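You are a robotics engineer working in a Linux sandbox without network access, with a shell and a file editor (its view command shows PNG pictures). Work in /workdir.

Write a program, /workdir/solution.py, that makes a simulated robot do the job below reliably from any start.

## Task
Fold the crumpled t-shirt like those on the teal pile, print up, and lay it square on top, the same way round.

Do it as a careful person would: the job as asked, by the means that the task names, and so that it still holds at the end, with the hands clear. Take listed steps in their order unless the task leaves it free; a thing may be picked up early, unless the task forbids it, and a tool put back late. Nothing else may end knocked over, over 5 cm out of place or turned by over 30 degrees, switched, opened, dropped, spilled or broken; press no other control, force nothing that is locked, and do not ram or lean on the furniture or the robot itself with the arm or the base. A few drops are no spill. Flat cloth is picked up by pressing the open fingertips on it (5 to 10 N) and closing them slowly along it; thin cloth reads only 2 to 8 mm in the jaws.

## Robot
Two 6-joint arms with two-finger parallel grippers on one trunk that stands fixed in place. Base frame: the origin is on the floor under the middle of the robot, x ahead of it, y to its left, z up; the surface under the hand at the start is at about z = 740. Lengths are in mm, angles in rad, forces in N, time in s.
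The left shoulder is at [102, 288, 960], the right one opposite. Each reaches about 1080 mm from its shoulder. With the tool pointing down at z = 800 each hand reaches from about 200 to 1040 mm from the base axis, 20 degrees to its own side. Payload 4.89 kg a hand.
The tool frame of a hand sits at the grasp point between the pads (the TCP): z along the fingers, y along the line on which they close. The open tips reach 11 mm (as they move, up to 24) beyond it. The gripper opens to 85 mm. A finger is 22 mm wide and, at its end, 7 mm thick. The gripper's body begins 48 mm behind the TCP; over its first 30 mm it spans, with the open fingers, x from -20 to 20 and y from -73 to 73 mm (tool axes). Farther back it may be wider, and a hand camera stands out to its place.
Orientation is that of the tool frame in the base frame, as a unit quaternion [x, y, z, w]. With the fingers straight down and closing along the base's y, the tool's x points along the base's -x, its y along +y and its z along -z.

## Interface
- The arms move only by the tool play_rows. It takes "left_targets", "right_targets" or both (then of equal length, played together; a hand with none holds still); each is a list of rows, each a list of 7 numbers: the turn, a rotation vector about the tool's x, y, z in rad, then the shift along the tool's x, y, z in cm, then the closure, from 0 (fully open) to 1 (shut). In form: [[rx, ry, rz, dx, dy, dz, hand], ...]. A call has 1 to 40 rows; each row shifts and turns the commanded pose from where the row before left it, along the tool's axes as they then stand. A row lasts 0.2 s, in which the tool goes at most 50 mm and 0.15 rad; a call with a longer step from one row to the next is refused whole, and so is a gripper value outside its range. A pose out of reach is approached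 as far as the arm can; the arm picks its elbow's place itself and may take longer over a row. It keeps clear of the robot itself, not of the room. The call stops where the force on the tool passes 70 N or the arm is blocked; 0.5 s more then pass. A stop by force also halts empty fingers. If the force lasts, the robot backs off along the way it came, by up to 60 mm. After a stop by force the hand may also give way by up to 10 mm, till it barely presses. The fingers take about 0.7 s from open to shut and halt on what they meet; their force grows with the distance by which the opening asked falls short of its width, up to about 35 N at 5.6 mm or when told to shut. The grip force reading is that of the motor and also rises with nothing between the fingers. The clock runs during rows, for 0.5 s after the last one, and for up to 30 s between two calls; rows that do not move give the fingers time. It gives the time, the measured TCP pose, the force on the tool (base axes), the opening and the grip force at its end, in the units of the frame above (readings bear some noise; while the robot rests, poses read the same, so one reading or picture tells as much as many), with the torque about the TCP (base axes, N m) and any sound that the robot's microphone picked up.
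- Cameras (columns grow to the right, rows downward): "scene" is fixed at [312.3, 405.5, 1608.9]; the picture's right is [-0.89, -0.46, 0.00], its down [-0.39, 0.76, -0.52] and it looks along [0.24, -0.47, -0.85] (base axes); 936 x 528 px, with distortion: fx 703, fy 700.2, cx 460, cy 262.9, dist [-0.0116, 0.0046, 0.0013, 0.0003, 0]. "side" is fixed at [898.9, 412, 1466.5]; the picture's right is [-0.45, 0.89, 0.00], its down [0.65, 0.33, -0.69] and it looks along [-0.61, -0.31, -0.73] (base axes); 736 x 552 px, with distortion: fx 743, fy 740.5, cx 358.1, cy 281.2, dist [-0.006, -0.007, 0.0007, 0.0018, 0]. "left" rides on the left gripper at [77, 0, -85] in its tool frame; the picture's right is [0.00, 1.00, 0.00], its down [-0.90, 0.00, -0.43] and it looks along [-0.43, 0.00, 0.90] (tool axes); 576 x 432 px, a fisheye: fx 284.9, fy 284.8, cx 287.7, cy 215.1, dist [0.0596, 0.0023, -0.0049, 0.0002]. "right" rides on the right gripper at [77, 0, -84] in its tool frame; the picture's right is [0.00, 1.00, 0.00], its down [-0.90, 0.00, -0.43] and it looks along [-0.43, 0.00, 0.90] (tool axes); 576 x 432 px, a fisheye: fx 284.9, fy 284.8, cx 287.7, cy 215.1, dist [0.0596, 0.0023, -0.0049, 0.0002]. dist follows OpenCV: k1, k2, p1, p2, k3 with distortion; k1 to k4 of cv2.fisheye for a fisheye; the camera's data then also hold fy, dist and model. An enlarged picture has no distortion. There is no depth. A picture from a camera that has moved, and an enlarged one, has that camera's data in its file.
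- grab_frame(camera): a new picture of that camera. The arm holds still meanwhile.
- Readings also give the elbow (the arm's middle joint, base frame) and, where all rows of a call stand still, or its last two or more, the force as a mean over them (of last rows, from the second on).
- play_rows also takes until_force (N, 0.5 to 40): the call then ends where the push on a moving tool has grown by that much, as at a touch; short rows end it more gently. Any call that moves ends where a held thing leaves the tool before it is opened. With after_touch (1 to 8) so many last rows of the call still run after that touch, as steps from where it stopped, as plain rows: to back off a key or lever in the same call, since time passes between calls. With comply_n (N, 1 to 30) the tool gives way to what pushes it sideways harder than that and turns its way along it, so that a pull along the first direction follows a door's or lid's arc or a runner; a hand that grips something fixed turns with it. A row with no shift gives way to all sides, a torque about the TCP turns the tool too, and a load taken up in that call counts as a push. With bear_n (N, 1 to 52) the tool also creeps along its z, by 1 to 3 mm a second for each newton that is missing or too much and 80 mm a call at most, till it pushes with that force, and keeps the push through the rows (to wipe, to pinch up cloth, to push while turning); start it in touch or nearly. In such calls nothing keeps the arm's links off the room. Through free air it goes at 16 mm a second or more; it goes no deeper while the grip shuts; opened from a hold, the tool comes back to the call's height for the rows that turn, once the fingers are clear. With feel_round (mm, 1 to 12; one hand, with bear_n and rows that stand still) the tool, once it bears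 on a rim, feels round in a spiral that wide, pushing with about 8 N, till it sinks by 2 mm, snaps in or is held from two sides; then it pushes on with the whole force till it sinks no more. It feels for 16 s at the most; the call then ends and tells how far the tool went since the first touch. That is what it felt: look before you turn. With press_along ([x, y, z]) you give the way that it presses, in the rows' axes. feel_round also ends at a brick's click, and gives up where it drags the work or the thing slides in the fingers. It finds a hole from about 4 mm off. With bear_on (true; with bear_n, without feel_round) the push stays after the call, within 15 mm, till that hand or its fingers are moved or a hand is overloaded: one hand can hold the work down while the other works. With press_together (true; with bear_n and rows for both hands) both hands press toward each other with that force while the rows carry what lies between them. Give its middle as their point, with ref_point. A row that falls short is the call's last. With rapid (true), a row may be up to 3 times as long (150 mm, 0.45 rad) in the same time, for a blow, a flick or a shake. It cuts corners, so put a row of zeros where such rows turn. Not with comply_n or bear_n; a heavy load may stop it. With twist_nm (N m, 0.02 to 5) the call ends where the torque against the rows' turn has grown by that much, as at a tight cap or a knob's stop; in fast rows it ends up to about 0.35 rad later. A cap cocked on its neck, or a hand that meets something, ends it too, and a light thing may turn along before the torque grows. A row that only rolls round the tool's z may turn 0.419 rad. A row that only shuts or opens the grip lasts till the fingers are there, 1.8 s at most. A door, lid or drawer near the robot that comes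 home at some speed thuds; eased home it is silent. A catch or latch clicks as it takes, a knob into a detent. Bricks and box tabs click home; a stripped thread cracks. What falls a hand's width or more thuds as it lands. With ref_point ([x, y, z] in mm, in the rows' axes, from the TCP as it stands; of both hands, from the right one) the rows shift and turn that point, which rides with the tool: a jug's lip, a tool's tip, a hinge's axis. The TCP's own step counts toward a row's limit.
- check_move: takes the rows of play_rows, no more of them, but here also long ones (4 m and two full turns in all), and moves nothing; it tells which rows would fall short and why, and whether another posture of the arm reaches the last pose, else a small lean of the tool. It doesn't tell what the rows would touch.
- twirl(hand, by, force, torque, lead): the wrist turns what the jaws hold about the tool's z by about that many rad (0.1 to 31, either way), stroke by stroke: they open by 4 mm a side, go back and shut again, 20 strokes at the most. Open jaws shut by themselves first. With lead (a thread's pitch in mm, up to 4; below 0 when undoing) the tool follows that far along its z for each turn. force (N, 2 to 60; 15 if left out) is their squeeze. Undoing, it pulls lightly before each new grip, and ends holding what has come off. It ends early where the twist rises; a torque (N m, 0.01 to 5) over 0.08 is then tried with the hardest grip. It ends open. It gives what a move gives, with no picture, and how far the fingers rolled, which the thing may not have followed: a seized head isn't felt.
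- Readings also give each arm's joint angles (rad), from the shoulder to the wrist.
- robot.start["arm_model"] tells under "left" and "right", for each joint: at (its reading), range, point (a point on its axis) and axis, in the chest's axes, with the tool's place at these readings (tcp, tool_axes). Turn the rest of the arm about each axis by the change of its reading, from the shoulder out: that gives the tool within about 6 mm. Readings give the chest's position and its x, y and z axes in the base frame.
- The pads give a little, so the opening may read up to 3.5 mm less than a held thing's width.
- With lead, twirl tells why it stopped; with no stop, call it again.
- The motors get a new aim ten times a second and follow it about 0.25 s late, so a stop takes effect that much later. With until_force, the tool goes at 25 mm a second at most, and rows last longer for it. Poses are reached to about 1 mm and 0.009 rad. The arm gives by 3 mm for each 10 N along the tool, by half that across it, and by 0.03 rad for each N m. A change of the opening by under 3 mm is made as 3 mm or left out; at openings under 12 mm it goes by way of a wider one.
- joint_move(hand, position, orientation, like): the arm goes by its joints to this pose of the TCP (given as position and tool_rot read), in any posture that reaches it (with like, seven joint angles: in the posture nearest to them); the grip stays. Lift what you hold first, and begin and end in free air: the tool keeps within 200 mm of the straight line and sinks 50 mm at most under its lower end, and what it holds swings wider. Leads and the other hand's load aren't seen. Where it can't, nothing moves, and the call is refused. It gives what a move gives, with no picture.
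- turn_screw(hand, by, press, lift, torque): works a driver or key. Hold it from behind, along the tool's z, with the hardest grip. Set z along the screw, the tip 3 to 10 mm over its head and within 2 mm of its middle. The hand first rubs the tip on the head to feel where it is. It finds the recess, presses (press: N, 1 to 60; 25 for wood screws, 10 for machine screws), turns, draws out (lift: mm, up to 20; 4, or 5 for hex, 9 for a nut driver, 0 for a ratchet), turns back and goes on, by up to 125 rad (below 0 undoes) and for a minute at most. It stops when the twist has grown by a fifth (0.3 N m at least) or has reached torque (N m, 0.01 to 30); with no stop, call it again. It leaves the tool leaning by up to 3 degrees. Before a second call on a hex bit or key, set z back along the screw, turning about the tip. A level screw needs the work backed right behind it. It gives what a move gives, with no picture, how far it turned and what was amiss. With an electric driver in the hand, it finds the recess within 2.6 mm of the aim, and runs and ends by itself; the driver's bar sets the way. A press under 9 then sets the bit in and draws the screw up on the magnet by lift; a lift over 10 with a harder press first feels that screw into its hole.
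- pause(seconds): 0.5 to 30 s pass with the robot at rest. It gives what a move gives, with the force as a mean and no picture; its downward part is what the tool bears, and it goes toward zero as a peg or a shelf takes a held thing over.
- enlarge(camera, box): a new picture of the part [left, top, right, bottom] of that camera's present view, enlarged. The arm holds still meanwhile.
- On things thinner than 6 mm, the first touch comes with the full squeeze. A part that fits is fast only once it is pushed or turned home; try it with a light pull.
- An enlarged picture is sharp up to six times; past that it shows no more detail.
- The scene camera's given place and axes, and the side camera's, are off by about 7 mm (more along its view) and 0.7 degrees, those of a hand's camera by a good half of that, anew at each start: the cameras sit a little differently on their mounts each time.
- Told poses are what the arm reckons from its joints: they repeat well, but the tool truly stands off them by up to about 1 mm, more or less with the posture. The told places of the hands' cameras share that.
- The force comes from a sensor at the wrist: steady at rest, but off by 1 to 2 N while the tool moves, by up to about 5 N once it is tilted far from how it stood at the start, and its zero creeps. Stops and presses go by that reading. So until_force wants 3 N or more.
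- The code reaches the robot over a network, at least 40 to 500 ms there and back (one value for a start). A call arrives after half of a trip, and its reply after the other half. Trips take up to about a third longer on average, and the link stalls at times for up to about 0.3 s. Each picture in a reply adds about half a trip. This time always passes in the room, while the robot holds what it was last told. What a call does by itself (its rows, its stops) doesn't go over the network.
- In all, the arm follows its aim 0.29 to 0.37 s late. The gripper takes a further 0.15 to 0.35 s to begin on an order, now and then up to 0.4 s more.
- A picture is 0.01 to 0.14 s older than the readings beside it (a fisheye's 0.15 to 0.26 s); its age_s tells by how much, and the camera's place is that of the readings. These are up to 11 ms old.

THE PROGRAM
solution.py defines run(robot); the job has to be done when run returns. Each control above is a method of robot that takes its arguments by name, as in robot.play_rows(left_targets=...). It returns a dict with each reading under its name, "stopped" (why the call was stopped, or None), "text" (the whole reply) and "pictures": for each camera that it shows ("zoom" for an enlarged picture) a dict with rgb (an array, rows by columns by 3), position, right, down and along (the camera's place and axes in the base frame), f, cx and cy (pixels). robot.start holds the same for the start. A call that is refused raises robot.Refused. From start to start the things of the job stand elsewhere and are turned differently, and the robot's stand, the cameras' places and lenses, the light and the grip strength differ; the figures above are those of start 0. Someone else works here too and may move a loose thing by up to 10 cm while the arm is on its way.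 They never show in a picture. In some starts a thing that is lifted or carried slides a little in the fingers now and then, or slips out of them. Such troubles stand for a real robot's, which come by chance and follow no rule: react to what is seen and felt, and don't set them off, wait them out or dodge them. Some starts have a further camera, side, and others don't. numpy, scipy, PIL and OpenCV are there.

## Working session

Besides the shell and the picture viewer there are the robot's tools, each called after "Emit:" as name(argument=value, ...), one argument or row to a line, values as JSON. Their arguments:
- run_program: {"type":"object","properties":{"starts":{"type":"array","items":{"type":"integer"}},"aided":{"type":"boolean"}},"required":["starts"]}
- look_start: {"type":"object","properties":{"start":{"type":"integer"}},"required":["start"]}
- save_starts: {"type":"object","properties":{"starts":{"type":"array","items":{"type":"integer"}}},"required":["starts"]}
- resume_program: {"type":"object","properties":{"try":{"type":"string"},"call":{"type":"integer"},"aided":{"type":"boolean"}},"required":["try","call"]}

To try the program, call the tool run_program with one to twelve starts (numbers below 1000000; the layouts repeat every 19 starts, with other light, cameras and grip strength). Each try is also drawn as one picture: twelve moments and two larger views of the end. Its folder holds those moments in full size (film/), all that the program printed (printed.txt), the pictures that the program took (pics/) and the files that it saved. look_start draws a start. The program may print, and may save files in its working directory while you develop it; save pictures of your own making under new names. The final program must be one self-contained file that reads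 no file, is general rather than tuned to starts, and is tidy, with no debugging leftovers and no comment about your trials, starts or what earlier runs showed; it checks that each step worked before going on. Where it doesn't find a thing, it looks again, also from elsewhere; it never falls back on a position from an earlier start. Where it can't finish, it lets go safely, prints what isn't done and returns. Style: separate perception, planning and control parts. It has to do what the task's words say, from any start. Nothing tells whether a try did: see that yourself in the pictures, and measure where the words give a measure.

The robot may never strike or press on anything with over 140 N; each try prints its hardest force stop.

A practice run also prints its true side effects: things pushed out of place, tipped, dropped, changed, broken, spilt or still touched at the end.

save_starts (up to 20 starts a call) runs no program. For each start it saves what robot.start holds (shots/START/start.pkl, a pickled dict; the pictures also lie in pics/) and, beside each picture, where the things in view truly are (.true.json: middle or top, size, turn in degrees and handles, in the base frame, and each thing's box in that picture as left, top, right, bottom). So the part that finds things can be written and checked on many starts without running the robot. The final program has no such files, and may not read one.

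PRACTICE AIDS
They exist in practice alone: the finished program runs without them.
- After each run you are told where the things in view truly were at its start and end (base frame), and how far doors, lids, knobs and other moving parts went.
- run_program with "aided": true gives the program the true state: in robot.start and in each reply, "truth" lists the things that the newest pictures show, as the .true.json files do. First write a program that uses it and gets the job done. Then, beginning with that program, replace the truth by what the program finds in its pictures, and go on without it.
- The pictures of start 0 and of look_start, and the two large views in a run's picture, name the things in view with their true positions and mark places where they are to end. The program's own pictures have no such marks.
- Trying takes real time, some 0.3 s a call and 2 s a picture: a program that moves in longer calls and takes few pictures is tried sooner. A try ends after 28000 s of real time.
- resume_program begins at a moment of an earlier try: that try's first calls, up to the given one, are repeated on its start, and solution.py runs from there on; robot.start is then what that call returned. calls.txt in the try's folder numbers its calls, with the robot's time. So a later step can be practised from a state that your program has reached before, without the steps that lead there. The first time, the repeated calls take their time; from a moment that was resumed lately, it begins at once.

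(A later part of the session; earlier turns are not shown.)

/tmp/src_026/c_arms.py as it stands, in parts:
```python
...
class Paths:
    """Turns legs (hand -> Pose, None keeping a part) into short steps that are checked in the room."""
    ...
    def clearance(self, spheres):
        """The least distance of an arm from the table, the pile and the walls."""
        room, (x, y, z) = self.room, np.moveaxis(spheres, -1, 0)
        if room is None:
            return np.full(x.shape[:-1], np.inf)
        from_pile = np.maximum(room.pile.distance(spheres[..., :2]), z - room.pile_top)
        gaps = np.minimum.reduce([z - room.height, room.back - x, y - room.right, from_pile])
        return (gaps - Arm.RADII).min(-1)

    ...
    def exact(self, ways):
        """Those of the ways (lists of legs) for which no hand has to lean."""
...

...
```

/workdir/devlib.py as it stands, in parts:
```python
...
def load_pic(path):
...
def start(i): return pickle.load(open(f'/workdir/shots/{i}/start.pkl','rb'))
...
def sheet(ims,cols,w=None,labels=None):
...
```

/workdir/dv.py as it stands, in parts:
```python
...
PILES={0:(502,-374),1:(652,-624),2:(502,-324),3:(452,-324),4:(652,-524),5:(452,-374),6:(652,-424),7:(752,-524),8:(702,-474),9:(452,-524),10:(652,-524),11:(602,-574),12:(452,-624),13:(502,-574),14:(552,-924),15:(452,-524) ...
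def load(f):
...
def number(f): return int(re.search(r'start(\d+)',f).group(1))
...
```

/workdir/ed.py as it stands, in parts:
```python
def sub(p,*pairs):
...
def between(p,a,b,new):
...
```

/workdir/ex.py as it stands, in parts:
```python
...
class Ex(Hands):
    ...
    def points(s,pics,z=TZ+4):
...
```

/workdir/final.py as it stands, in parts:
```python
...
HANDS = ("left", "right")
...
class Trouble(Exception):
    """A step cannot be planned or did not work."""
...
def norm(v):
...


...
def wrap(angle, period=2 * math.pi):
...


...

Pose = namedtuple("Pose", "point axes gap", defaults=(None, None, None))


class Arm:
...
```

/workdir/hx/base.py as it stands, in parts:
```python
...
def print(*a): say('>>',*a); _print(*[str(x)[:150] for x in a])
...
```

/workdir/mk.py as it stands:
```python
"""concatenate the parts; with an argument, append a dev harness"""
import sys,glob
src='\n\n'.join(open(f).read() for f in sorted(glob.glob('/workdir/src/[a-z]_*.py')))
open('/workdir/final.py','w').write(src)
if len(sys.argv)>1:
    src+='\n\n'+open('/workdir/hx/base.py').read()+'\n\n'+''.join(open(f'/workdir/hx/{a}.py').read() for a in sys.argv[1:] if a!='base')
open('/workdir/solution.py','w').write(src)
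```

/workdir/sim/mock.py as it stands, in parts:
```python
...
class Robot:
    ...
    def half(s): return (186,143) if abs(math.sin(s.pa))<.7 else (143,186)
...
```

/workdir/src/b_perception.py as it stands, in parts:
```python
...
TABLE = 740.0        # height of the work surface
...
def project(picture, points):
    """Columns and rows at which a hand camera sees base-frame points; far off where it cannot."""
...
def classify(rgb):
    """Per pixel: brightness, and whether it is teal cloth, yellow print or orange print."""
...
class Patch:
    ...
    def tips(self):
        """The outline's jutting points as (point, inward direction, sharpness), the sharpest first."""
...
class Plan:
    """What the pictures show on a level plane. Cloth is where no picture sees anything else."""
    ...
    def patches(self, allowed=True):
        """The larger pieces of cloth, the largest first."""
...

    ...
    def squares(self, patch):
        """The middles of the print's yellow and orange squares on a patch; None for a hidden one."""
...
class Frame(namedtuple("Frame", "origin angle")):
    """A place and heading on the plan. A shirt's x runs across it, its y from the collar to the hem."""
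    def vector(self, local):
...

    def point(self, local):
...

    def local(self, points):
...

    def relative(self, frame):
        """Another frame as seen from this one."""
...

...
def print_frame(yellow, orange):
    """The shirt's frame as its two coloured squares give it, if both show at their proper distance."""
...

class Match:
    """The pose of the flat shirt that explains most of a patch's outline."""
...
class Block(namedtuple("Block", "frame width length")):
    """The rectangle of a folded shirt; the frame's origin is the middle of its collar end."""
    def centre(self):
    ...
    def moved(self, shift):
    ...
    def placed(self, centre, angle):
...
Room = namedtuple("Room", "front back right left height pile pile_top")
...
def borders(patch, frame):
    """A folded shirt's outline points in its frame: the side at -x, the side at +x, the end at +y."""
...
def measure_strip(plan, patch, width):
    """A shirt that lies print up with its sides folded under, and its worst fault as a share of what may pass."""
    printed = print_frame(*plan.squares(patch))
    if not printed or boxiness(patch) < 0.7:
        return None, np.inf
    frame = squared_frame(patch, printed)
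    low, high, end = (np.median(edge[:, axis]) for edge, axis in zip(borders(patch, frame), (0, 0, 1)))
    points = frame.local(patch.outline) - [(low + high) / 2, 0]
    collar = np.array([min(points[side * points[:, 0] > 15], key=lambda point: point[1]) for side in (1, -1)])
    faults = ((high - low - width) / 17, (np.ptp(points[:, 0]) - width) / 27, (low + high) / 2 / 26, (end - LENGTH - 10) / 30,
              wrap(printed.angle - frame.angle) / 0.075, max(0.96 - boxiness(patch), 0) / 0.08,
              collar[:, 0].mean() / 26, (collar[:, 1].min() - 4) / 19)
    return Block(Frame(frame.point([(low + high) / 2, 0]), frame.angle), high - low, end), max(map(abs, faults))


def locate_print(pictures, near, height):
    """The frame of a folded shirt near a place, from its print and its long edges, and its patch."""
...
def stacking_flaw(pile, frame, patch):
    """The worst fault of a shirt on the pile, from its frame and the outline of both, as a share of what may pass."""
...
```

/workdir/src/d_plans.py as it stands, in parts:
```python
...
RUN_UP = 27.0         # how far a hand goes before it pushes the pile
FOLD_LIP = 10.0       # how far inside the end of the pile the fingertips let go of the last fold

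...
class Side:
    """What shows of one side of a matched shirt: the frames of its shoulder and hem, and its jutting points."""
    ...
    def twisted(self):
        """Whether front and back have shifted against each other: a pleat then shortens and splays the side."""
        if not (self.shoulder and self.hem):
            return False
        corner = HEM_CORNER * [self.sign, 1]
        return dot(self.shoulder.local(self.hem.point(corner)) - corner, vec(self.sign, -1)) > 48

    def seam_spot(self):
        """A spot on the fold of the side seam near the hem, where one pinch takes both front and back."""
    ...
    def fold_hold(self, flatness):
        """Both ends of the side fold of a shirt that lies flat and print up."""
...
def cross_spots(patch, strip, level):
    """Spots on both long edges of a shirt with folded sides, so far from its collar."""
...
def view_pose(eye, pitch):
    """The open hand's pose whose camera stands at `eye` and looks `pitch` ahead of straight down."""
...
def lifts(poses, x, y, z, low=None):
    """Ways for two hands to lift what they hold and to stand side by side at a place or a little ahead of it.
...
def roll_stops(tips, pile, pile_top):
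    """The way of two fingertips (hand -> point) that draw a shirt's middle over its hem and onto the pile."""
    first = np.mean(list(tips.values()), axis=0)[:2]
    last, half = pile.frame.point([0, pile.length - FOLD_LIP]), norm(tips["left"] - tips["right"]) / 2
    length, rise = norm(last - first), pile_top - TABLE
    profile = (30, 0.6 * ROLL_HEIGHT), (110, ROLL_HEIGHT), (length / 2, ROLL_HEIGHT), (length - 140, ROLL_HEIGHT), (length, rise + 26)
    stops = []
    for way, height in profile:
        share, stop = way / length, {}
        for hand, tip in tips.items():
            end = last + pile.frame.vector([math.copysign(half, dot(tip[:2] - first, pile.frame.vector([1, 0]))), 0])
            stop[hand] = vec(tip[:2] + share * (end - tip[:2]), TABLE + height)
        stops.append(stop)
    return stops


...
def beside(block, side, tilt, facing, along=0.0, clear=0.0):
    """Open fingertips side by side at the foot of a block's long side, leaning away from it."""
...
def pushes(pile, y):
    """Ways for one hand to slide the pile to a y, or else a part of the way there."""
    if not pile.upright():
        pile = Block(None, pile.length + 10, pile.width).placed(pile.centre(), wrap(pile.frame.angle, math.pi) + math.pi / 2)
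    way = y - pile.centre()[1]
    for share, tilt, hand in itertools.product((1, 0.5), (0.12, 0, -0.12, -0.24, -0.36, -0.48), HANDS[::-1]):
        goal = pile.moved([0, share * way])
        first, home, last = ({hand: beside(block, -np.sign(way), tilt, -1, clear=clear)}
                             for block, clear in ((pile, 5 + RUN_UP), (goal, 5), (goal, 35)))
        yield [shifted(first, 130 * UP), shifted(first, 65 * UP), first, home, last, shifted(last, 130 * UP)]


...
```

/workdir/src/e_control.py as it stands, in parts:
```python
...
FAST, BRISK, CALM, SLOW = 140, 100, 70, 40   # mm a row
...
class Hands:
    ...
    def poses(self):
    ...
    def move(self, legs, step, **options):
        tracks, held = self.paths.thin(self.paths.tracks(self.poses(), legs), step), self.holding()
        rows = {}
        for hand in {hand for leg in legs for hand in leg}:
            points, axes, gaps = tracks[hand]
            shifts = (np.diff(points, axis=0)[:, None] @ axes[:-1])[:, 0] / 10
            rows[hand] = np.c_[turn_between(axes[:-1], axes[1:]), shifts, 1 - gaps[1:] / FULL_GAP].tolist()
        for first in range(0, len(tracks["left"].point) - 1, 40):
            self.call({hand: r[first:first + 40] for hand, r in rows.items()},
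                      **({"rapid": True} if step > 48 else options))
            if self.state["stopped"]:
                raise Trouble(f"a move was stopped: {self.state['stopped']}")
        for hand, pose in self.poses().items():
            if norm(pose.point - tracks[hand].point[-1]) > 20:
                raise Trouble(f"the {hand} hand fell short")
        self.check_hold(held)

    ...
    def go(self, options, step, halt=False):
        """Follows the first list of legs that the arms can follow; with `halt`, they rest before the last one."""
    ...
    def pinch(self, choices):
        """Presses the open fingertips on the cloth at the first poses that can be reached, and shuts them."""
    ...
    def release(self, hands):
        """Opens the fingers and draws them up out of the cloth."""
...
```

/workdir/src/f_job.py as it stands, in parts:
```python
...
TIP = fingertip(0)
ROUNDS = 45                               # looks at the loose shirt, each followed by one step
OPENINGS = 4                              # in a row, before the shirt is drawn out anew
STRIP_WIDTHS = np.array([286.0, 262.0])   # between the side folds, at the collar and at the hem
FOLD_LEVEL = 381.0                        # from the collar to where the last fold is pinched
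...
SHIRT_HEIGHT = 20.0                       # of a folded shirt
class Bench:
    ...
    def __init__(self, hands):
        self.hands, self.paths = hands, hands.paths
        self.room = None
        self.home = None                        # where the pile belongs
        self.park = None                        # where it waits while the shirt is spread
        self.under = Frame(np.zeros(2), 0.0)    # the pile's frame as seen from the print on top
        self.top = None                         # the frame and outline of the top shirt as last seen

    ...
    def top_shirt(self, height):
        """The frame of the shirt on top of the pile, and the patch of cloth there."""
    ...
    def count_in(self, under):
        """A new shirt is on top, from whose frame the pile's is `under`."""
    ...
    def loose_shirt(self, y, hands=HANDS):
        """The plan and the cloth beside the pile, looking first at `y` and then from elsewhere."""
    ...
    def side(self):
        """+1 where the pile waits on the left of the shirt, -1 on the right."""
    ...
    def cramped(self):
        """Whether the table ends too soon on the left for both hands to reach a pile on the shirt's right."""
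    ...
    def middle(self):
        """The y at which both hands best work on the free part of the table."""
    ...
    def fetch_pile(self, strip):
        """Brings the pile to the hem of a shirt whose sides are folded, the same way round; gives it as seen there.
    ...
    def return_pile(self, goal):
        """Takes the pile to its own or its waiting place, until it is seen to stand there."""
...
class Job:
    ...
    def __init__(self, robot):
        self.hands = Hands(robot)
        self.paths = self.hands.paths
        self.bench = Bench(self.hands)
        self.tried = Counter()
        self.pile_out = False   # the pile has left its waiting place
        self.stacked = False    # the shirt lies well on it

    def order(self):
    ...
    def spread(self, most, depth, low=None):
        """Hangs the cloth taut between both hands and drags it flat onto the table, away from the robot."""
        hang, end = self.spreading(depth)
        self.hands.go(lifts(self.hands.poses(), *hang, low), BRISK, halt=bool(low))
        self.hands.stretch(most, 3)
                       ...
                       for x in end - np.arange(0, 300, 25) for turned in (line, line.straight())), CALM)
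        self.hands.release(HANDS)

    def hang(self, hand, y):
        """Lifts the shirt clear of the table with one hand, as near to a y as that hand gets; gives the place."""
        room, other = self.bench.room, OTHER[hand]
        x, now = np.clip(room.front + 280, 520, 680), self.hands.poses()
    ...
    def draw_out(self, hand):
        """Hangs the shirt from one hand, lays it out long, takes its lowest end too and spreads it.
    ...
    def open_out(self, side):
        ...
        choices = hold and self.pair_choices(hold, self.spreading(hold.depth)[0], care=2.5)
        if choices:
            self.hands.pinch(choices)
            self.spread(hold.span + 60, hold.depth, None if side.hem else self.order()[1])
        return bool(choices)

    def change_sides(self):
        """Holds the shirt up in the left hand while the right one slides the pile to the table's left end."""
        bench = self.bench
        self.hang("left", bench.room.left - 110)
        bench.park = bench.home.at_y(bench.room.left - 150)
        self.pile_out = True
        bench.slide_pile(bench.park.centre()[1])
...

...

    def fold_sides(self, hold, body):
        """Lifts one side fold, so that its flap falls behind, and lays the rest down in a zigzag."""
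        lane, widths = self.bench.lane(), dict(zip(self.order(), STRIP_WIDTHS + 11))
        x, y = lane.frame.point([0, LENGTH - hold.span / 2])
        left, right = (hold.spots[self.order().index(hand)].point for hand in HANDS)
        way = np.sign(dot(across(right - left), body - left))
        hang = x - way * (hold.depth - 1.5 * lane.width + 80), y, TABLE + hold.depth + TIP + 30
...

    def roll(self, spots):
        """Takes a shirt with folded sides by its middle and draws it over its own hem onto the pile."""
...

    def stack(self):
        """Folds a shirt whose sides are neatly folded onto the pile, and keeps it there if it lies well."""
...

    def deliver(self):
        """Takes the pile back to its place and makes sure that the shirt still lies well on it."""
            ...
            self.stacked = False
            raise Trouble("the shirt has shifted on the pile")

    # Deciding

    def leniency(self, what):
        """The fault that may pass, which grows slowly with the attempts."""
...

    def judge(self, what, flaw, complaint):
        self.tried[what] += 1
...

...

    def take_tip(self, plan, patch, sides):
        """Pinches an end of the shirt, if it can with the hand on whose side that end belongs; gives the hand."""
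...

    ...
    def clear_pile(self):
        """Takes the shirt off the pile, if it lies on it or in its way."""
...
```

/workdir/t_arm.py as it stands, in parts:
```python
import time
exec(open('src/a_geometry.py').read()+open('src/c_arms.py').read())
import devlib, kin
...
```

```bash
cd /workdir; export OMP_NUM_THREADS=1; python3 - <<'EOF'
from ed import sub,between
sub('src/c_arms.py','''        self.room = None

    def clearance''','''        self.room = None
        self.doubt = 15.0   # how much nearer than they were seen the walls may be

    def clearance''',
'''        gaps = np.minimum.reduce([z - room.height, room.back - x, y - room.right, from_pile])
''','''        from_walls = np.minimum(room.back - x, y - room.right) - self.doubt
        gaps = np.minimum.reduce([z - room.height, from_walls, from_pile])
''')
sub('src/e_control.py','''            if self.state["stopped"]:
                raise Trouble(f"a move was stopped: {self.state['stopped']}")
''','''            if self.state["stopped"]:
                if "blocked" in self.state["stopped"]:
                    self.paths.doubt = min(self.paths.doubt + 10, 35)
                raise Trouble(f"a move was stopped: {self.state['stopped']}")
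''')
sub('src/d_plans.py','''    for share, tilt, hand in itertools.product((1, 0.5), (0.12, 0, -0.12, -0.24, -0.36, -0.48), HANDS[::-1]):
        goal = pile.moved([0, share * way])
        first, home, last = ({hand: beside(block, -np.sign(way), tilt, -1, clear=clear)}
''','''    for share, tilt, hand in itertools.product((1, 0.5), np.arange(1, -6, -1) * 0.12, HANDS[::-1]):
        goal, facing = pile.moved([0, share * way]), -1 if tilt > -0.4 else 1
        first, home, last = ({hand: beside(block, -np.sign(way), tilt, facing, clear=clear)}
''',
'''FOLD_LIP = 10.0 ''','''ROLL_DRIFT = 6.0      # how much farther from the robot than the hands the folded shirt comes to lie
FOLD_LIP = 10.0 ''',
'''    last, half = pile.frame.point([0, pile.length - FOLD_LIP]), norm(tips["left"] - tips["right"]) / 2
''','''    last, half = pile.frame.point([0, pile.length - FOLD_LIP]) - [ROLL_DRIFT, 0], norm(tips["left"] - tips["right"]) / 2
''')
sub('src/b_perception.py','wrap(printed.angle - frame.angle) / 0.075','wrap(printed.angle - frame.angle) / 0.11')
between('src/f_job.py','    def stack(self):','    def deliver(self):','''    def stack(self, strip, patch):
        """Folds a shirt whose sides are neatly folded onto the pile, and keeps it there if it lies well."""
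        bench = self.bench
        self.report("fetching the pile and folding the shirt onto it")
        self.pile_out = True
        pile = bench.fetch_pile(strip)
        self.roll(cross_spots(patch, strip, FOLD_LEVEL))
        frame, patch = bench.top_shirt(bench.room.pile_top + SHIRT_HEIGHT - 4)
        self.tried["stack"] += 1
        if not stacking_flaw(pile, frame, patch) <= self.leniency("stack"):
            raise Trouble("the shirt does not lie square on the pile")
        bench.count_in(frame.relative(pile.frame))
        self.stacked = True

''')
between('src/f_job.py','    def judge(self','    def take_tip','''    def report(self, doing):
        print(f"{self.hands.state['clock']:.0f} s: {doing}.")

    def step(self):
        bench = self.bench
        plan, patch = bench.loose_shirt(bench.middle())
        if not patch:
            return self.clear_pile()
        self.tried["look"] += 1
        strip, flaw = measure_strip(plan, patch, STRIP_WIDTHS.mean())
        if self.sides_folded and flaw <= self.leniency("sides"):
            return self.stack(strip, patch)
        self.sides_folded = False
        match = Match(patch, plan.squares(patch))
        sides = [Side(match, sign) for sign in (1, -1)] if match.quality > 500 and not bench.cramped() else []
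        sides.sort(key=lambda side: match.frame.vector([side.sign, 0])[0])
        if any(map(self.fold_sides, sides)):
            return
        self.tried["open"] += 1
        if self.tried["open"] <= OPENINGS and not any(side.twisted() for side in sides[:1]):
            if any(map(self.open_out, sides)):
                return
        self.tried["open"] = 0
        self.report("drawing the shirt out")
        hand = self.take_tip(plan, patch, sides)
        if bench.cramped() and hand == "left":
            self.change_sides()
        self.draw_out(hand)

''')
sub('src/f_job.py','''        self.pile_out = False   # the pile has left its waiting place
        self.stacked = False    # the shirt lies well on it
''','''        self.sides_folded = False   # the shirt was laid in the lane with its sides folded under
        self.pile_out = False       # the pile has left its waiting place
        self.stacked = False        # the shirt lies well on it
''',
'''    def fold_sides(self, hold, body):
        """Lifts one side fold, so that its flap falls behind, and lays the rest down in a zigzag."""
''','''    def fold_sides(self, side):
        """Lifts one side fold, so that its flap falls behind, and lays the rest down in a zigzag."""
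        hold = side.fold_hold(0.86 - 0.003 * self.tried["look"])
        if not hold:
            return False
''','body - left))','side.patch.centre - left))',
'''            return False
        self.hands.pinch(choices)
        self.hands.go(lifts(self.hands.poses(), *hang), BRISK)
''','''            return False
        self.report("folding the sides under")
        self.hands.pinch(choices)
        self.hands.go(lifts(self.hands.poses(), *hang), BRISK)
''',
'''        self.hands.release(HANDS)
        return True
''','''        self.hands.release(HANDS)
        self.tried["sides"] += 1
        self.sides_folded = True
        return True
''',
'''        if choices:
            self.hands.pinch(choices)
            self.spread(hold.span''','''        if choices:
            self.report("opening the shirt out")
            self.hands.pinch(choices)
            self.spread(hold.span''',
'''        bench = self.bench
        bench.return_pile(bench.home)
        bench.park''','''        bench = self.bench
        self.report("putting the pile back")
        bench.return_pile(bench.home)
        bench.park''',
'''            raise Trouble("the shirt has shifted on the pile")
''','''            raise Trouble("the shirt has shifted on the pile")
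        self.report("done")
''','ROUNDS = 45 ','ROUNDS = 48 ')
EOF
python3 - <<'EOF'
from dv import *
for k in (3,2,0,6,8,9,4,7,13,11,12,1,16,14):
    paths=Paths(pickle.load(open(f'shots/{k}/start.pkl','rb'))); x,y=PILES[k]; out=[]
    for err in (-18,0,12,25,45):
        pile=Block(None,284,356).placed((x-6,y),math.pi/2); paths.room=Room(x-255,x+545,y-268+err,y+1188,TABLE,pile,TABLE)
        now={'left':view_pose((400,450,1400),.5),'right':view_pose((max(x-66,330),y-20,1270),.32)}
        w=next((w for w in paths.exact(pushes(pile,y+250)) if paths.first(now,[w])),None)
        out.append(w and [(h[0],round(-math.asin(p.axes[1,2]),2)) for h,p in w[0].items()][0])
    print(k,out)
EOF
```

```text
3 [('r', 0.24), ('r', 0.36), ('r', 0.48), ('r', 0.6), None]
2 [('r', 0.36), ('r', 0.36), ('r', 0.48), ('r', 0.6), None]
0 [('r', 0.24), ('r', 0.36), ('r', 0.36), ('r', 0.6), None]
6 [('r', 0.24), ('r', 0.36), ('r', 0.36), ('r', 0.6), None]
8 [('r', 0.24), ('r', 0.36), ('r', 0.36), ('r', 0.6), None]
9 [('r', -0.0), ('r', -0.0), ('r', 0.12), ('r', 0.12), ('r', 0.24)]
4 [('r', 0.12), ('r', 0.24), ('r', 0.36), ('r', 0.36), None]
7 [('r', 0.24), ('r', 0.36), ('r', 0.36), ('r', 0.6), None]
13 [('r', -0.0), ('r', -0.0), ('r', 0.12), ('r', 0.12), ('r', 0.24)]
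11 [('r', -0.0), ('r', 0.12), ('r', 0.24), ('r', 0.24), ('r', 0.36)]
12 [('r', -0.0), ('r', -0.0), ('r', 0.12), ('r', 0.12), ('r', 0.24)]
1 [('r', -0.0), ('r', 0.12), ('r', 0.24), ('r', 0.24), ('r', 0.36)]
16 [('r', -0.0), ('r', 0.12), ('r', 0.24), ('r', 0.24), ('r', 0.36)]
14 [('r', -0.0), ('r', -0.0), ('r', 0.12), ('r', 0.12), ('r', 0.24)]
```

```bash
cd /workdir; export OMP_NUM_THREADS=1; python3 - <<'EOF'
from ed import sub,between
sub('src/e_control.py','''                if "blocked" in self.state["stopped"]:
                    self.paths.doubt = min(self.paths.doubt + 10, 35)
''','''                if "leant on" in self.state["text"]:
                    self.paths.doubt = 2 * WALL_DOUBT
''')
sub('src/c_arms.py','''        self.doubt = 15.0   # how much nearer than they were seen the walls may be
''','''        self.doubt = WALL_DOUBT
''','''Pose = namedtuple("Pose", "point axes gap", defaults=(None, None, None))
''','''Pose = namedtuple("Pose", "point axes gap", defaults=(None, None, None))
WALL_DOUBT = 14.0   # how much nearer than it was seen a wall may be
''')
sub('src/f_job.py','''        self.sides_folded = False   # the shirt was laid in the lane with its sides folded under
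        self.pile_out = False       # the pile has left its waiting place
        self.stacked = False        # the shirt lies well on it
''','''        self.pile_out = False   # the pile has left its waiting place
        self.stacked = False    # the shirt lies well on it
''','''        self.sides_folded = True
''','','''        if self.sides_folded and flaw''','        if flaw','''        self.sides_folded = False
''','')
EOF
cat loc.py | head -50; ls sim; python3 -m pyflakes final.py 2>&1 | head
```

```text
"""python3 loc.py program.py tag start[:seed]... : run a program on the offline mock"""
import sys, os, time, runpy, traceback, pickle, shutil, numpy as np, cv2
os.environ['OMP_NUM_THREADS']='1'; cv2.setNumThreads(1)
sys.path[:0]=['/workdir','/workdir/sim']
import mock
from devlib import sheet
def one(a):
    prog,tag,spec=a; no,seed=(list(map(int,spec.split(':')))+[int(spec.split(':')[0])])[:2]
    d=f'/workdir/loc/{tag}_start{no}_{seed}'; shutil.rmtree(d,ignore_errors=True); os.makedirs(d+'/pics'); os.chdir(d); t=time.time()
    r=mock.Robot(no,seed,out=d if os.environ.get('PICS') else None,slip=float(os.environ.get('SLIP',0))); out=sys.stdout; sys.stdout=open('printed.txt','w',buffering=1); err=''
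    try: runpy.run_path(prog)['run'](r)
    except Exception: traceback.print_exc(file=sys.stdout); err='CRASH '+' | '.join(traceback.format_exc().strip().split('\n')[-4:])[-300:]
    sys.stdout=out; r.tick({},1); r.snap(); F=[]; last=None
    for f in r.film:
        if last is None or np.abs(f[2]-last).max()>60 or f is r.film[-1]: F.append(f); last=f[2]
    cv2.imwrite('film.png',sheet([r.plan_view(X,hs,f'{n} {tt:.0f}s',6,side=X[:,2].max()>1150) for n,tt,X,hs in F],6)); cv2.imwrite('end.png',r.plan_view(r.c.X,None,f'{no}:{seed}',4))
    pickle.dump(r.film,open('film.pkl','wb')); v=''
    if hasattr(mock,'verdict'): v=mock.verdict(r)
    print(f'{no}:{seed} real {time.time()-t:.0f} sim {r.t:.0f} active {r.active:.0f} open {r.truth()[0]["lies_open"]}',v,r.events[:3],err,flush=True); return d
if __name__=='__main__':
    from multiprocessing import Pool
    jobs=[(os.path.abspath(sys.argv[1]),sys.argv[2],s) for s in sys.argv[3:]]
    with Pool(2,maxtasksperchild=1) as p: ds=p.map(one,jobs,1)
    cv2.imwrite(f'/workdir/v/{sys.argv[2]}.png',sheet([cv2.imread(d+'/end.png') for d in ds],4))
cloth.py
heaps
jit.py
kernels.py
mock.py
python3.13: No module named pyflakes
```

```bash
cd /workdir; export OMP_NUM_THREADS=1; python3 mk.py; cat > /tmp/tm.py <<'EOF'
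exec(open('/workdir/solution.py').read())
_ms=measure_strip
def measure_strip(plan,patch,w):
    s,f=_ms(plan,patch,w); return s,f/6
_fh=Side.fold_hold
Side.fold_hold=lambda s,f:_fh(s,0.5)
ROUNDS=9
EOF
timeout 280 python3 loc.py /tmp/tm.py q 0 6 2>&1 | cut -c1-400; for f in loc/q_start0_0 loc/q_start6_6; do tr '\n' ' ' < $f/printed.txt | cut -c1-900; echo; done
```

```text
6:6 real 67 sim 303 active 161 open 0.67  [] 
0:0 real 68 sim 297 active 153 open 0.37  [] 
7 s: drawing the shirt out. 34 s: opening the shirt out. 49 s: opening the shirt out. 64 s: folding the sides under. 83 s: fetching the pile and folding the shirt onto it. Trying again: the shirt does not lie square on the pile. 181 s: drawing the shirt out. 208 s: drawing the shirt out. 236 s: drawing the shirt out. 262 s: drawing the shirt out. Not done: the shirt is not folded on the pile. 

7 s: drawing the shirt out. 34 s: drawing the shirt out. 62 s: drawing the shirt out. 89 s: opening the shirt out. 106 s: opening the shirt out. 124 s: folding the sides under. 143 s: fetching the pile and folding the shirt onto it. Trying again: the shirt does not lie square on the pile. 242 s: drawing the shirt out. 268 s: drawing the shirt out. Not done: the shirt is not folded on the pile. 
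```

```bash
cd /workdir; python3 mk.py; cp -r src /tmp/src_028; cmp final.py solution.py && wc solution.py
```

```text
 1624  9553 80832 solution.py
```

Emit:
run_program(
  starts=[57,60,63,64,68,73],
)

```text
start 57: the program ran to its end; ended at 263 s after 118 calls; force stops 0; side effects: none; picture: runs/028_start57/film.png
truly, at the start (base frame, mm): teal t-shirt middle [607.0, 203.0, 781.0], its own corners (two of the hem, then the upper outer ends) [[494.0, 290.0, 742.0], [614.0, 220.0, 741.0], [500.0, 159.0, 743.0], [569.0, 300.0, 741.0]], the middle of its top edge [736.0, 146.0, 749.0], 13% lying open; folded teal t-shirt middle [502.0, -374.0, 769.0], turned -89.0 degrees; folded teal t-shirt middle [519.0, -369.0, 749.0], turned -91.0 degrees
truly, at the end (base frame, mm): teal t-shirt middle [480.0, -370.0, 790.0], its own corners (two of the hem, then the upper outer ends) [[585.0, -319.0, 790.0], [589.0, -456.0, 788.0], [565.0, -362.0, 785.0], [558.0, -428.0, 801.0]], the middle of its top edge [676.0, -360.0, 781.0], 32% lying open; folded teal t-shirt middle [503.0, -377.0, 769.0], turned -90.0 degrees; folded teal t-shirt middle [517.0, -375.0, 749.0], turned -90.0 degrees
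14 s: drawing the shirt out.
58 s: opening the shirt out.
83 s: opening the shirt out.
113 s: folding the sides under.
150 s: fetching the pile and folding the shirt onto it.
228 s: putting the pile back.
263 s: done.

start 60: the program ran to its end; ended at 482 s after 212 calls; force stops 0; side effects: none; picture: runs/028_start60/film.png
truly, at the start (base frame, mm): teal t-shirt middle [571.0, 191.0, 781.0], its own corners (two of the hem, then the upper outer ends) [[440.0, 248.0, 742.0], [573.0, 209.0, 741.0], [478.0, 123.0, 743.0], [510.0, 276.0, 741.0]], the middle of its top edge [710.0, 169.0, 749.0], 13% lying open; folded teal t-shirt middle [452.0, -324.0, 769.0], turned -89.0 degrees; folded teal t-shirt middle [469.0, -319.0, 749.0], turned -91.0 degrees
truly, at the end (base frame, mm): teal t-shirt middle [418.0, -332.0, 789.0], its own corners (two of the hem, then the upper outer ends) [[518.0, -262.0, 789.0], [536.0, -408.0, 787.0], [494.0, -291.0, 784.0], [515.0, -370.0, 790.0]], the middle of its top edge [614.0, -343.0, 781.0], 32% lying open; folded teal t-shirt middle [440.0, -321.0, 769.0], turned -89.0 degrees; folded teal t-shirt middle [454.0, -321.0, 749.0], turned -90.0 degrees
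13 s: drawing the shirt out.
59 s: opening the shirt out.
86 s: drawing the shirt out.
134 s: opening the shirt out.
168 s: drawing the shirt out.
216 s: opening the shirt out.
244 s: drawing the shirt out.
285 s: opening the shirt out.
313 s: opening the shirt out.
338 s: folding the sides under.
375 s: fetching the pile and folding the shirt onto it.
447 s: putting the pile back.
482 s: done.

start 63: the program ran to its end; ended at 1250 s after 587 calls; force stops 0; side effects: none; picture: runs/028_start63/film.png
truly, at the start (base frame, mm): teal t-shirt middle [700.0, 162.0, 781.0], its own corners (two of the hem, then the upper outer ends) [[572.0, 225.0, 742.0], [703.0, 180.0, 741.0], [604.0, 99.0, 743.0], [643.0, 250.0, 741.0]], the middle of its top edge [837.0, 133.0, 749.0], 13% lying open
truly, at the end (base frame, mm): teal t-shirt middle [617.0, -424.0, 790.0], its own corners (two of the hem, then the upper outer ends) [[743.0, -298.0, 786.0], [731.0, -476.0, 789.0], [668.0, -387.0, 786.0], [682.0, -449.0, 793.0]], the middle of its top edge [811.0, -454.0, 781.0], 32% lying open; folded teal t-shirt middle [646.0, -421.0, 769.0], turned -91.0 degrees; folded teal t-shirt middle [663.0, -422.0, 749.0], turned -91.0 degrees
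12 s: drawing the shirt out.
52 s: drawing the shirt out.
94 s: opening the shirt out.
124 s: folding the sides under.
159 s: fetching the pile and folding the shirt onto it.
Trying again: the shirt does not lie square on the pile.
297 s: drawing the shirt out.
333 s: drawing the shirt out.
375 s: drawing the shirt out.
421 s: opening the shirt out.
448 s: opening the shirt out.
478 s: opening the shirt out.
504 s: folding the sides under.
539 s: fetching the pile and folding the shirt onto it.
Trying again: the shirt does not lie square on the pile.
673 s: drawing the shirt out.
710 s: drawing the shirt out.
751 s: drawing the shirt out.
790 s: drawing the shirt out.
835 s: drawing the shirt out.
876 s: drawing the shirt out.
919 s: drawing the shirt out.
959 s: drawing the shirt out.
1014 s: drawing the shirt out.
1055 s: drawing the shirt out.
1101 s: opening the shirt out.
1125 s: folding the sides under.
1153 s: fetching the pile and folding the shirt onto it.
1218 s: putting the pile back.
1249 s: done.

start 64: the program ran to its end; ended at 248 s after 118 calls; force stops 0; side effects: none; picture: runs/028_start64/film.png
truly, at the start (base frame, mm): teal t-shirt middle [765.0, 75.0, 781.0], its own corners (two of the hem, then the upper outer ends) [[631.0, 124.0, 742.0], [766.0, 94.0, 741.0], [677.0, 1.0, 743.0], [699.0, 156.0, 741.0]], the middle of its top edge [905.0, 61.0, 749.0], 13% lying open
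truly, at the end (base frame, mm): teal t-shirt middle [716.0, -525.0, 791.0], its own corners (two of the hem, then the upper outer ends) [[829.0, -468.0, 786.0], [811.0, -602.0, 787.0], [802.0, -494.0, 785.0], [803.0, -568.0, 793.0]], the middle of its top edge [912.0, -520.0, 781.0], 31% lying open; folded teal t-shirt middle [747.0, -518.0, 769.0], turned -91.0 degrees; folded teal t-shirt middle [766.0, -519.0, 749.0], turned -90.0 degrees
12 s: drawing the shirt out.
49 s: opening the shirt out.
80 s: opening the shirt out.
110 s: folding the sides under.
142 s: fetching the pile and folding the shirt onto it.
214 s: putting the pile back.
248 s: done.

start 68: the program ran to its end; ended at 685 s after 301 calls; force stops 0; side effects: none; picture: runs/028_start68/film.png
truly, at the start (base frame, mm): teal t-shirt middle [678.0, 37.0, 781.0], its own corners (two of the hem, then the upper outer ends) [[552.0, 105.0, 742.0], [681.0, 55.0, 741.0], [579.0, -22.0, 743.0], [624.0, 127.0, 741.0]], the middle of its top edge [814.0, 3.0, 749.0], 13% lying open; folded teal t-shirt middle [602.0, -574.0, 769.0], turned -89.0 degrees; folded teal t-shirt middle [619.0, -569.0, 749.0], turned -91.0 degrees
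truly, at the end (base frame, mm): teal t-shirt middle [586.0, -571.0, 790.0], its own corners (two of the hem, then the upper outer ends) [[700.0, -497.0, 786.0], [687.0, -638.0, 788.0], [659.0, -541.0, 784.0], [658.0, -628.0, 795.0]], the middle of its top edge [790.0, -564.0, 774.0], 32% lying open; folded teal t-shirt middle [598.0, -570.0, 769.0], turned -91.0 degrees; folded teal t-shirt middle [614.0, -573.0, 749.0], turned -91.0 degrees
10 s: drawing the shirt out.
52 s: drawing the shirt out.
93 s: drawing the shirt out.
140 s: drawing the shirt out.
180 s: drawing the shirt out.
226 s: opening the shirt out.
265 s: drawing the shirt out.
304 s: opening the shirt out.
336 s: opening the shirt out.
365 s: folding the sides under.
400 s: drawing the shirt out.
452 s: drawing the shirt out.
494 s: opening the shirt out.
520 s: opening the shirt out.
542 s: folding the sides under.
576 s: fetching the pile and folding the shirt onto it.
650 s: putting the pile back.
685 s: done.

start 73: the program ran to its end; ended at 1191 s after 474 calls; force stops 0; side effects: none; picture: runs/028_start73/film.png
truly, at the start (base frame, mm): teal t-shirt middle [783.0, -172.0, 781.0], its own corners (two of the hem, then the upper outer ends) [[643.0, -147.0, 742.0], [781.0, -153.0, 741.0], [708.0, -259.0, 743.0], [704.0, -103.0, 741.0]], the middle of its top edge [923.0, -161.0, 749.0], 13% lying open
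truly, at the end (base frame, mm): teal t-shirt middle [676.0, -671.0, 792.0], its own corners (two of the hem, then the upper outer ends) [[806.0, -615.0, 793.0], [784.0, -734.0, 785.0], [742.0, -623.0, 795.0], [760.0, -695.0, 785.0]], the middle of its top edge [858.0, -668.0, 781.0], 30% lying open; folded teal t-shirt middle [704.0, -668.0, 769.0], turned -92.0 degrees; folded teal t-shirt middle [717.0, -672.0, 749.0], turned -92.0 degrees
22 s: drawing the shirt out.
114 s: opening the shirt out.
147 s: opening the shirt out.
181 s: opening the shirt out.
212 s: folding the sides under.
249 s: fetching the pile and folding the shirt onto it.
Trying again: the shirt does not lie square on the pile.
416 s: drawing the shirt out.
464 s: drawing the shirt out.
518 s: drawing the shirt out.
559 s: drawing the shirt out.
601 s: drawing the shirt out.
651 s: drawing the shirt out.
706 s: drawing the shirt out.
753 s: drawing the shirt out.
796 s: opening the shirt out.
832 s: opening the shirt out.
859 s: opening the shirt out.
892 s: opening the shirt out.
924 s: drawing the shirt out.
975 s: opening the shirt out.
1004 s: folding the sides under.
1045 s: fetching the pile and folding the shirt onto it.
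1119 s: putting the pile back.
Trying again: the arms would meet.
1156 s: putting the pile back.
1190 s: done.
```

```bash
cd /workdir; export OMP_NUM_THREADS=1; ls runs/028_start57/pics | tail -6; cat "runs/028_start57/pics/$(ls runs/028_start57/pics | grep json | tail -1)" | cut -c1-500; tail -5 runs/028_start57/calls.txt; grep -n "def load_pic" -A12 devlib.py; grep -n "def ortho" -A10 devlib.py
```

```text
131_right.json
131_right.png
147_right.json
147_right.png
149_right.json
149_right.png
{"position": [438.8, -403.6, 1267.9], "right": [0.0012, 1.0, 0.003], "down": [0.9479, -0.0021, 0.3183], "along": [0.3183, 0.0025, -0.9479], "f": 284.9, "cx": 287.7, "cy": 215.1, "fy": 284.8, "dist": [0.0596, 0.0023, -0.0049, 0.0002], "model": "fisheye", "age_s": 0.22}
114 257.2 s play_rows
115 260.1 s play_rows
116 260.5 s grab_frame
117 262.8 s play_rows
118 263.1 s grab_frame
2:def load_pic(path):
3-    d=json.load(open(path.replace('.png','.json')))
4-    d={k:(np.array(v,float) if isinstance(v,list) else v) for k,v in d.items()}
5-    d['rgb']=cv2.imread(path)[:,:,::-1].copy()
6-    return d
7-def start(i): return pickle.load(open(f'/workdir/shots/{i}/start.pkl','rb'))
8-def project(p,P):
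9-    P=np.asarray(P,float)-p['position']
10-    x=P@p['right'];y=P@p['down'];z=P@p['along']
11-    k=p.get('dist'); fy=p.get('fy',p['f'])
12-    if p.get('model')=='fisheye':
13-        r=np.hypot(x,y); th=np.arctan2(r,z); t2=th*th
14-        d=th*(1+t2*(k[0]+t2*(k[1]+t2*(k[2]+t2*k[3]))))/np.maximum(r,1e-9)
22:def ortho(p,z=740,xr=(150,1250),yr=(-1200,1000),s=2.0,grid=True):
23-    xs=np.arange(xr[1],xr[0],-s); ys=np.arange(yr[1],yr[0],-s)
24-    X,Y=np.meshgrid(xs,ys,indexing='ij')
25-    u,v=project(p,np.stack([X,Y,X*0+z],-1))
26-    im=cv2.remap(np.ascontiguousarray(p['rgb'][:,:,::-1]),u.astype('f4'),v.astype('f4'),cv2.INTER_LINEAR)
27-    if grid:
28-        for x in range(int(np.ceil(xr[0]/100))*100,int(xr[1]),100):
29-            r=int((xr[1]-x)/s); cv2.putText(im,str(x),(0,r+4),0,0.35,(0,0,255),1)
30-            for y in range(int(np.ceil(yr[0]/100))*100,int(yr[1]),100):
31-                c=int((yr[1]-y)/s); cv2.circle(im,(c,r),1,(0,0,255),-1)
32-        for y in range(int(np.ceil(yr[0]/100))*100,int(yr[1]),100):
```

```bash
cd /workdir; export OMP_NUM_THREADS=1; cat > cv.py <<'EOF'
"""helpers for runs without the harness: pictures grouped into looks"""
from dv import *
import os
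def pic(f):
    p=load_pic(f); p['classes']=classify(p['rgb']); p['free']=np.ones(p['rgb'].shape[:2],'u1'); p['free'][int(.8*len(p['free'])):]=0; return p
def groups(d):
    """(time, kind, files): kind 'look' (both hands), 'close' (one hand twice), 'tail'"""
    fs=sorted(f for f in glob.glob(d+'/pics/*.png') if re.search(r'_(left|right)\.png',f) and int(os.path.basename(f).split('_')[0])>0)
    fs.sort(key=lambda f:int(os.path.basename(f).split('_')[0]))
    T=[float(l.split()[1]) for l in open(d+'/calls.txt') if 'grab_frame' in l]; assert len(T)==len(fs),(len(T),len(fs))
    out=[]; i=0
    while i<len(fs):
        h=lambda k:fs[k].split('_')[-1]
        if i+1<len(fs) and h(i)=='left.png' and h(i+1)=='right.png' and T[i+1]-T[i]<1.5 and load_pic(fs[i])['position'][2]>1290: out.append((T[i],'look',fs[i:i+2])); i+=2
        elif i+1<len(fs) and h(i)==h(i+1) and T[i+1]-T[i]<5 and load_pic(fs[i])['position'][2]<1290: out.append((T[i],'close',fs[i:i+2])); i+=2
        else: out.append((T[i],'tail',fs[i:i+1])); i+=1
    return out
def printed(d): return [(float(l.split()[0]) if l[0].isdigit() else None,l.strip()) for l in open(d+'/printed.txt')]
def top_view(p,c,ang,z=790,half=(210,250)):
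    F=Frame(np.array(c,float),ang); g=np.stack(np.meshgrid(np.arange(-half[0],half[0]*1.),np.arange(-half[1],half[1]*1.)),-1)
    W=F.point(g*[-1,1]); u,v=project(p,np.dstack([W,np.full(W.shape[:2],z*1.)]))
    im=cv2.remap(np.ascontiguousarray(p['rgb'][:,:,::-1]),u.astype('f4'),v.astype('f4'),cv2.INTER_CUBIC)
    return (255*np.clip(im/np.percentile(im,97),0,1)**.7).astype('u1'),lambda q:tuple(int(x) for x in F.local(np.array(q[:2],float))*[-1,1]+half)
EOF
cat > fin.py <<'EOF'
"""fin.py dir:bx,by,yaw,nx,ny ... : last pictures with the true top box"""
from cv import *
ims=[]
for a in sys.argv[1:]:
    d,v=a.split(':'); bx,by,yaw,nx,ny=map(float,v.split(',')); g=groups(d)[-1]
    im,px=top_view(pic(g[2][1]),(bx,by),math.radians(yaw+180))
    cv2.rectangle(im,(210-143,250-186),(210+143,250+186),(0,0,255),1); cv2.circle(im,px((nx,ny)),3,(255,0,255),-1); cv2.putText(im,d[-11:],(3,14),0,.5,(255,0,0),1); ims.append(im)
cv2.imwrite('v/a.png',sheet(ims,3))
EOF
python3 fin.py runs/028_start57:503,-377,-90,676,-360 runs/028_start60:440,-321,-89,614,-343 runs/028_start63:646,-421,-91,811,-454 runs/028_start64:747,-518,-91,912,-520 runs/028_start68:598,-570,-91,790,-564 runs/028_start73:704,-668,-92,858,-668
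```

```text
(no output)
```

View /workdir/v/a.png

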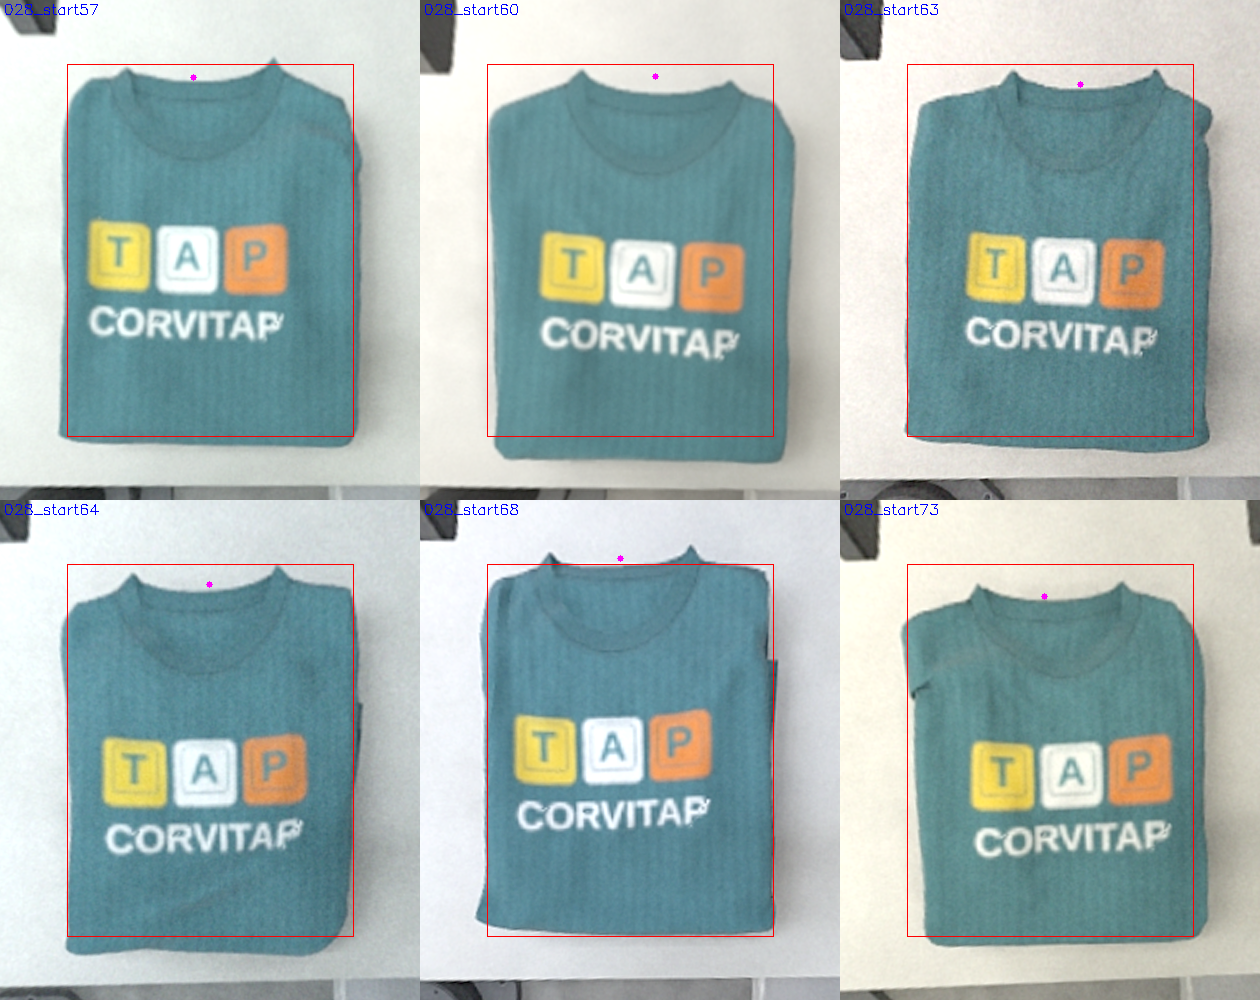

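```bash
cd /workdir; export OMP_NUM_THREADS=1; cat > rj.py <<'EOF'
"""rj.py dir... : strip, pile before the roll and packet after it"""
from cv import *
ims=[]
for d in sys.argv[1:]:
    G=groups(d); P=printed(d); x,y=PILES[number(d)%19]
    for i,(t,l) in enumerate(P):
        if 'fetching' not in l: continue
        k=max(k for k,g in enumerate(G) if g[0]<=t+.6 and g[1]=='look'); ps=[pic(f) for f in G[k][2]]
        plan=Plan(ps,(x-267,y-268),(x+545,y+1188)); patch=max(plan.patches(),key=lambda p:np.ptp(p.points[:,1])); strip,flaw=measure_strip(plan,patch,274)
        pts=strip.frame.local(patch.outline); col=np.array([min(pts[s*pts[:,0]>15],key=lambda q:q[1]) for s in (1,-1)])
        C=[g for g in G[k+1:] if g[1]=='close'][:4]
        near=strip.frame.point([0,strip.length+22+178]); pp=[pic(f) for f in C[2][2]]; fr,pa=locate_print(pp,near,766); pile=Block(fr,282,355)
        qq=[pic(f) for f in C[3][2]]; f2,p2=locate_print(qq,near,786); loc=pile.frame.local(p2.outline)
        edges=borders(p2,f2); jut=[round(np.percentile(s*e[:,a],98)-np.median(s*e[:,a])) for e,a,s in zip(edges,(0,0,1),(-1,1,1))]
        print(d[-11:],t,'REJ' if 'Trying' in P[i+1][1] else 'ok ','strip w',round(strip.width),'l',round(strip.length),'off',round(strip.frame.local(print_frame(*plan.squares(patch)).point([0,196]))[0]),'collar',col.mean(0).round(),round(col[:,1].min()),'| flaw',round(stacking_flaw(pile,f2,p2),2),'print',(pile.frame.local(f2.point([0,196]))-[0,196]).round(),'ang',round(wrap(f2.angle-fr.angle),3),'box',loc.min(0).round(),loc.max(0).round(),'jut',jut)
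        if 'Trying' in P[i+1][1] or os.environ.get('ALL'):
            for p,z in ((pp[1],775),(qq[0],792),(qq[1],792)):
                im,px=top_view(p,pile.centre(),fr.angle,z); cv2.rectangle(im,(210-141,250-178),(210+141,250+178),(0,0,255),1); cv2.putText(im,f'{d[-11:]} {t}',(3,14),0,.5,(255,0,0),1); ims.append(cv2.resize(im,None,fx=.7,fy=.7,interpolation=cv2.INTER_AREA))
if ims: cv2.imwrite('v/a.png',sheet(ims,6))
EOF
python3 rj.py runs/028_start*
```

```text
028_start57 150.0 ok  strip w 283 l 681 off 23 collar [22. 10.] 7 | flaw 0.94 print [ 28. -16.] ang -0.011 box [-147.  -14.] [157. 373.] jut [3, 2, 4]
028_start60 375.0 ok  strip w 270 l 688 off 0 collar [-11.  13.] 12 | flaw 0.96 print [ -8. -13.] ang 0.018 box [-159.  -17.] [150. 372.] jut [8, 6, 5]
028_start63 159.0 REJ strip w 279 l 683 off 18 collar [10. 12.] 8 | flaw 1.16 print [13. -7.] ang -0.018 box [-163.   -5.] [151. 372.] jut [6, 2, 3]
028_start63 539.0 REJ strip w 275 l 681 off 22 collar [ 4. 14.] 12 | flaw 1.07 print [23. -7.] ang 0.024 box [-157.   -5.] [155. 366.] jut [7, 2, 3]
028_start63 1153.0 ok  strip w 278 l 679 off -2 collar [-14.   8.] 4 | flaw 1.18 print [-10.  -7.] ang -0.029 box [-159.   -7.] [156. 374.] jut [4, 3, 5]
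028_start64 142.0 ok  strip w 267 l 682 off 3 collar [13. 20.] 19 | flaw 0.72 print [ -3. -10.] ang -0.017 box [-157.  -16.] [142. 376.] jut [6, 9, 5]Traceback (most recent call last):
  File "/workdir/rj.py", line 10, in <module>
    pts=strip.frame.local(patch.outline); col=np.array([min(pts[s*pts[:,0]>15],key=lambda q:q[1]) for s in (1,-1)])
        ^^^^^^^^^^^
AttributeError: 'NoneType' object has no attribute 'frame'
```

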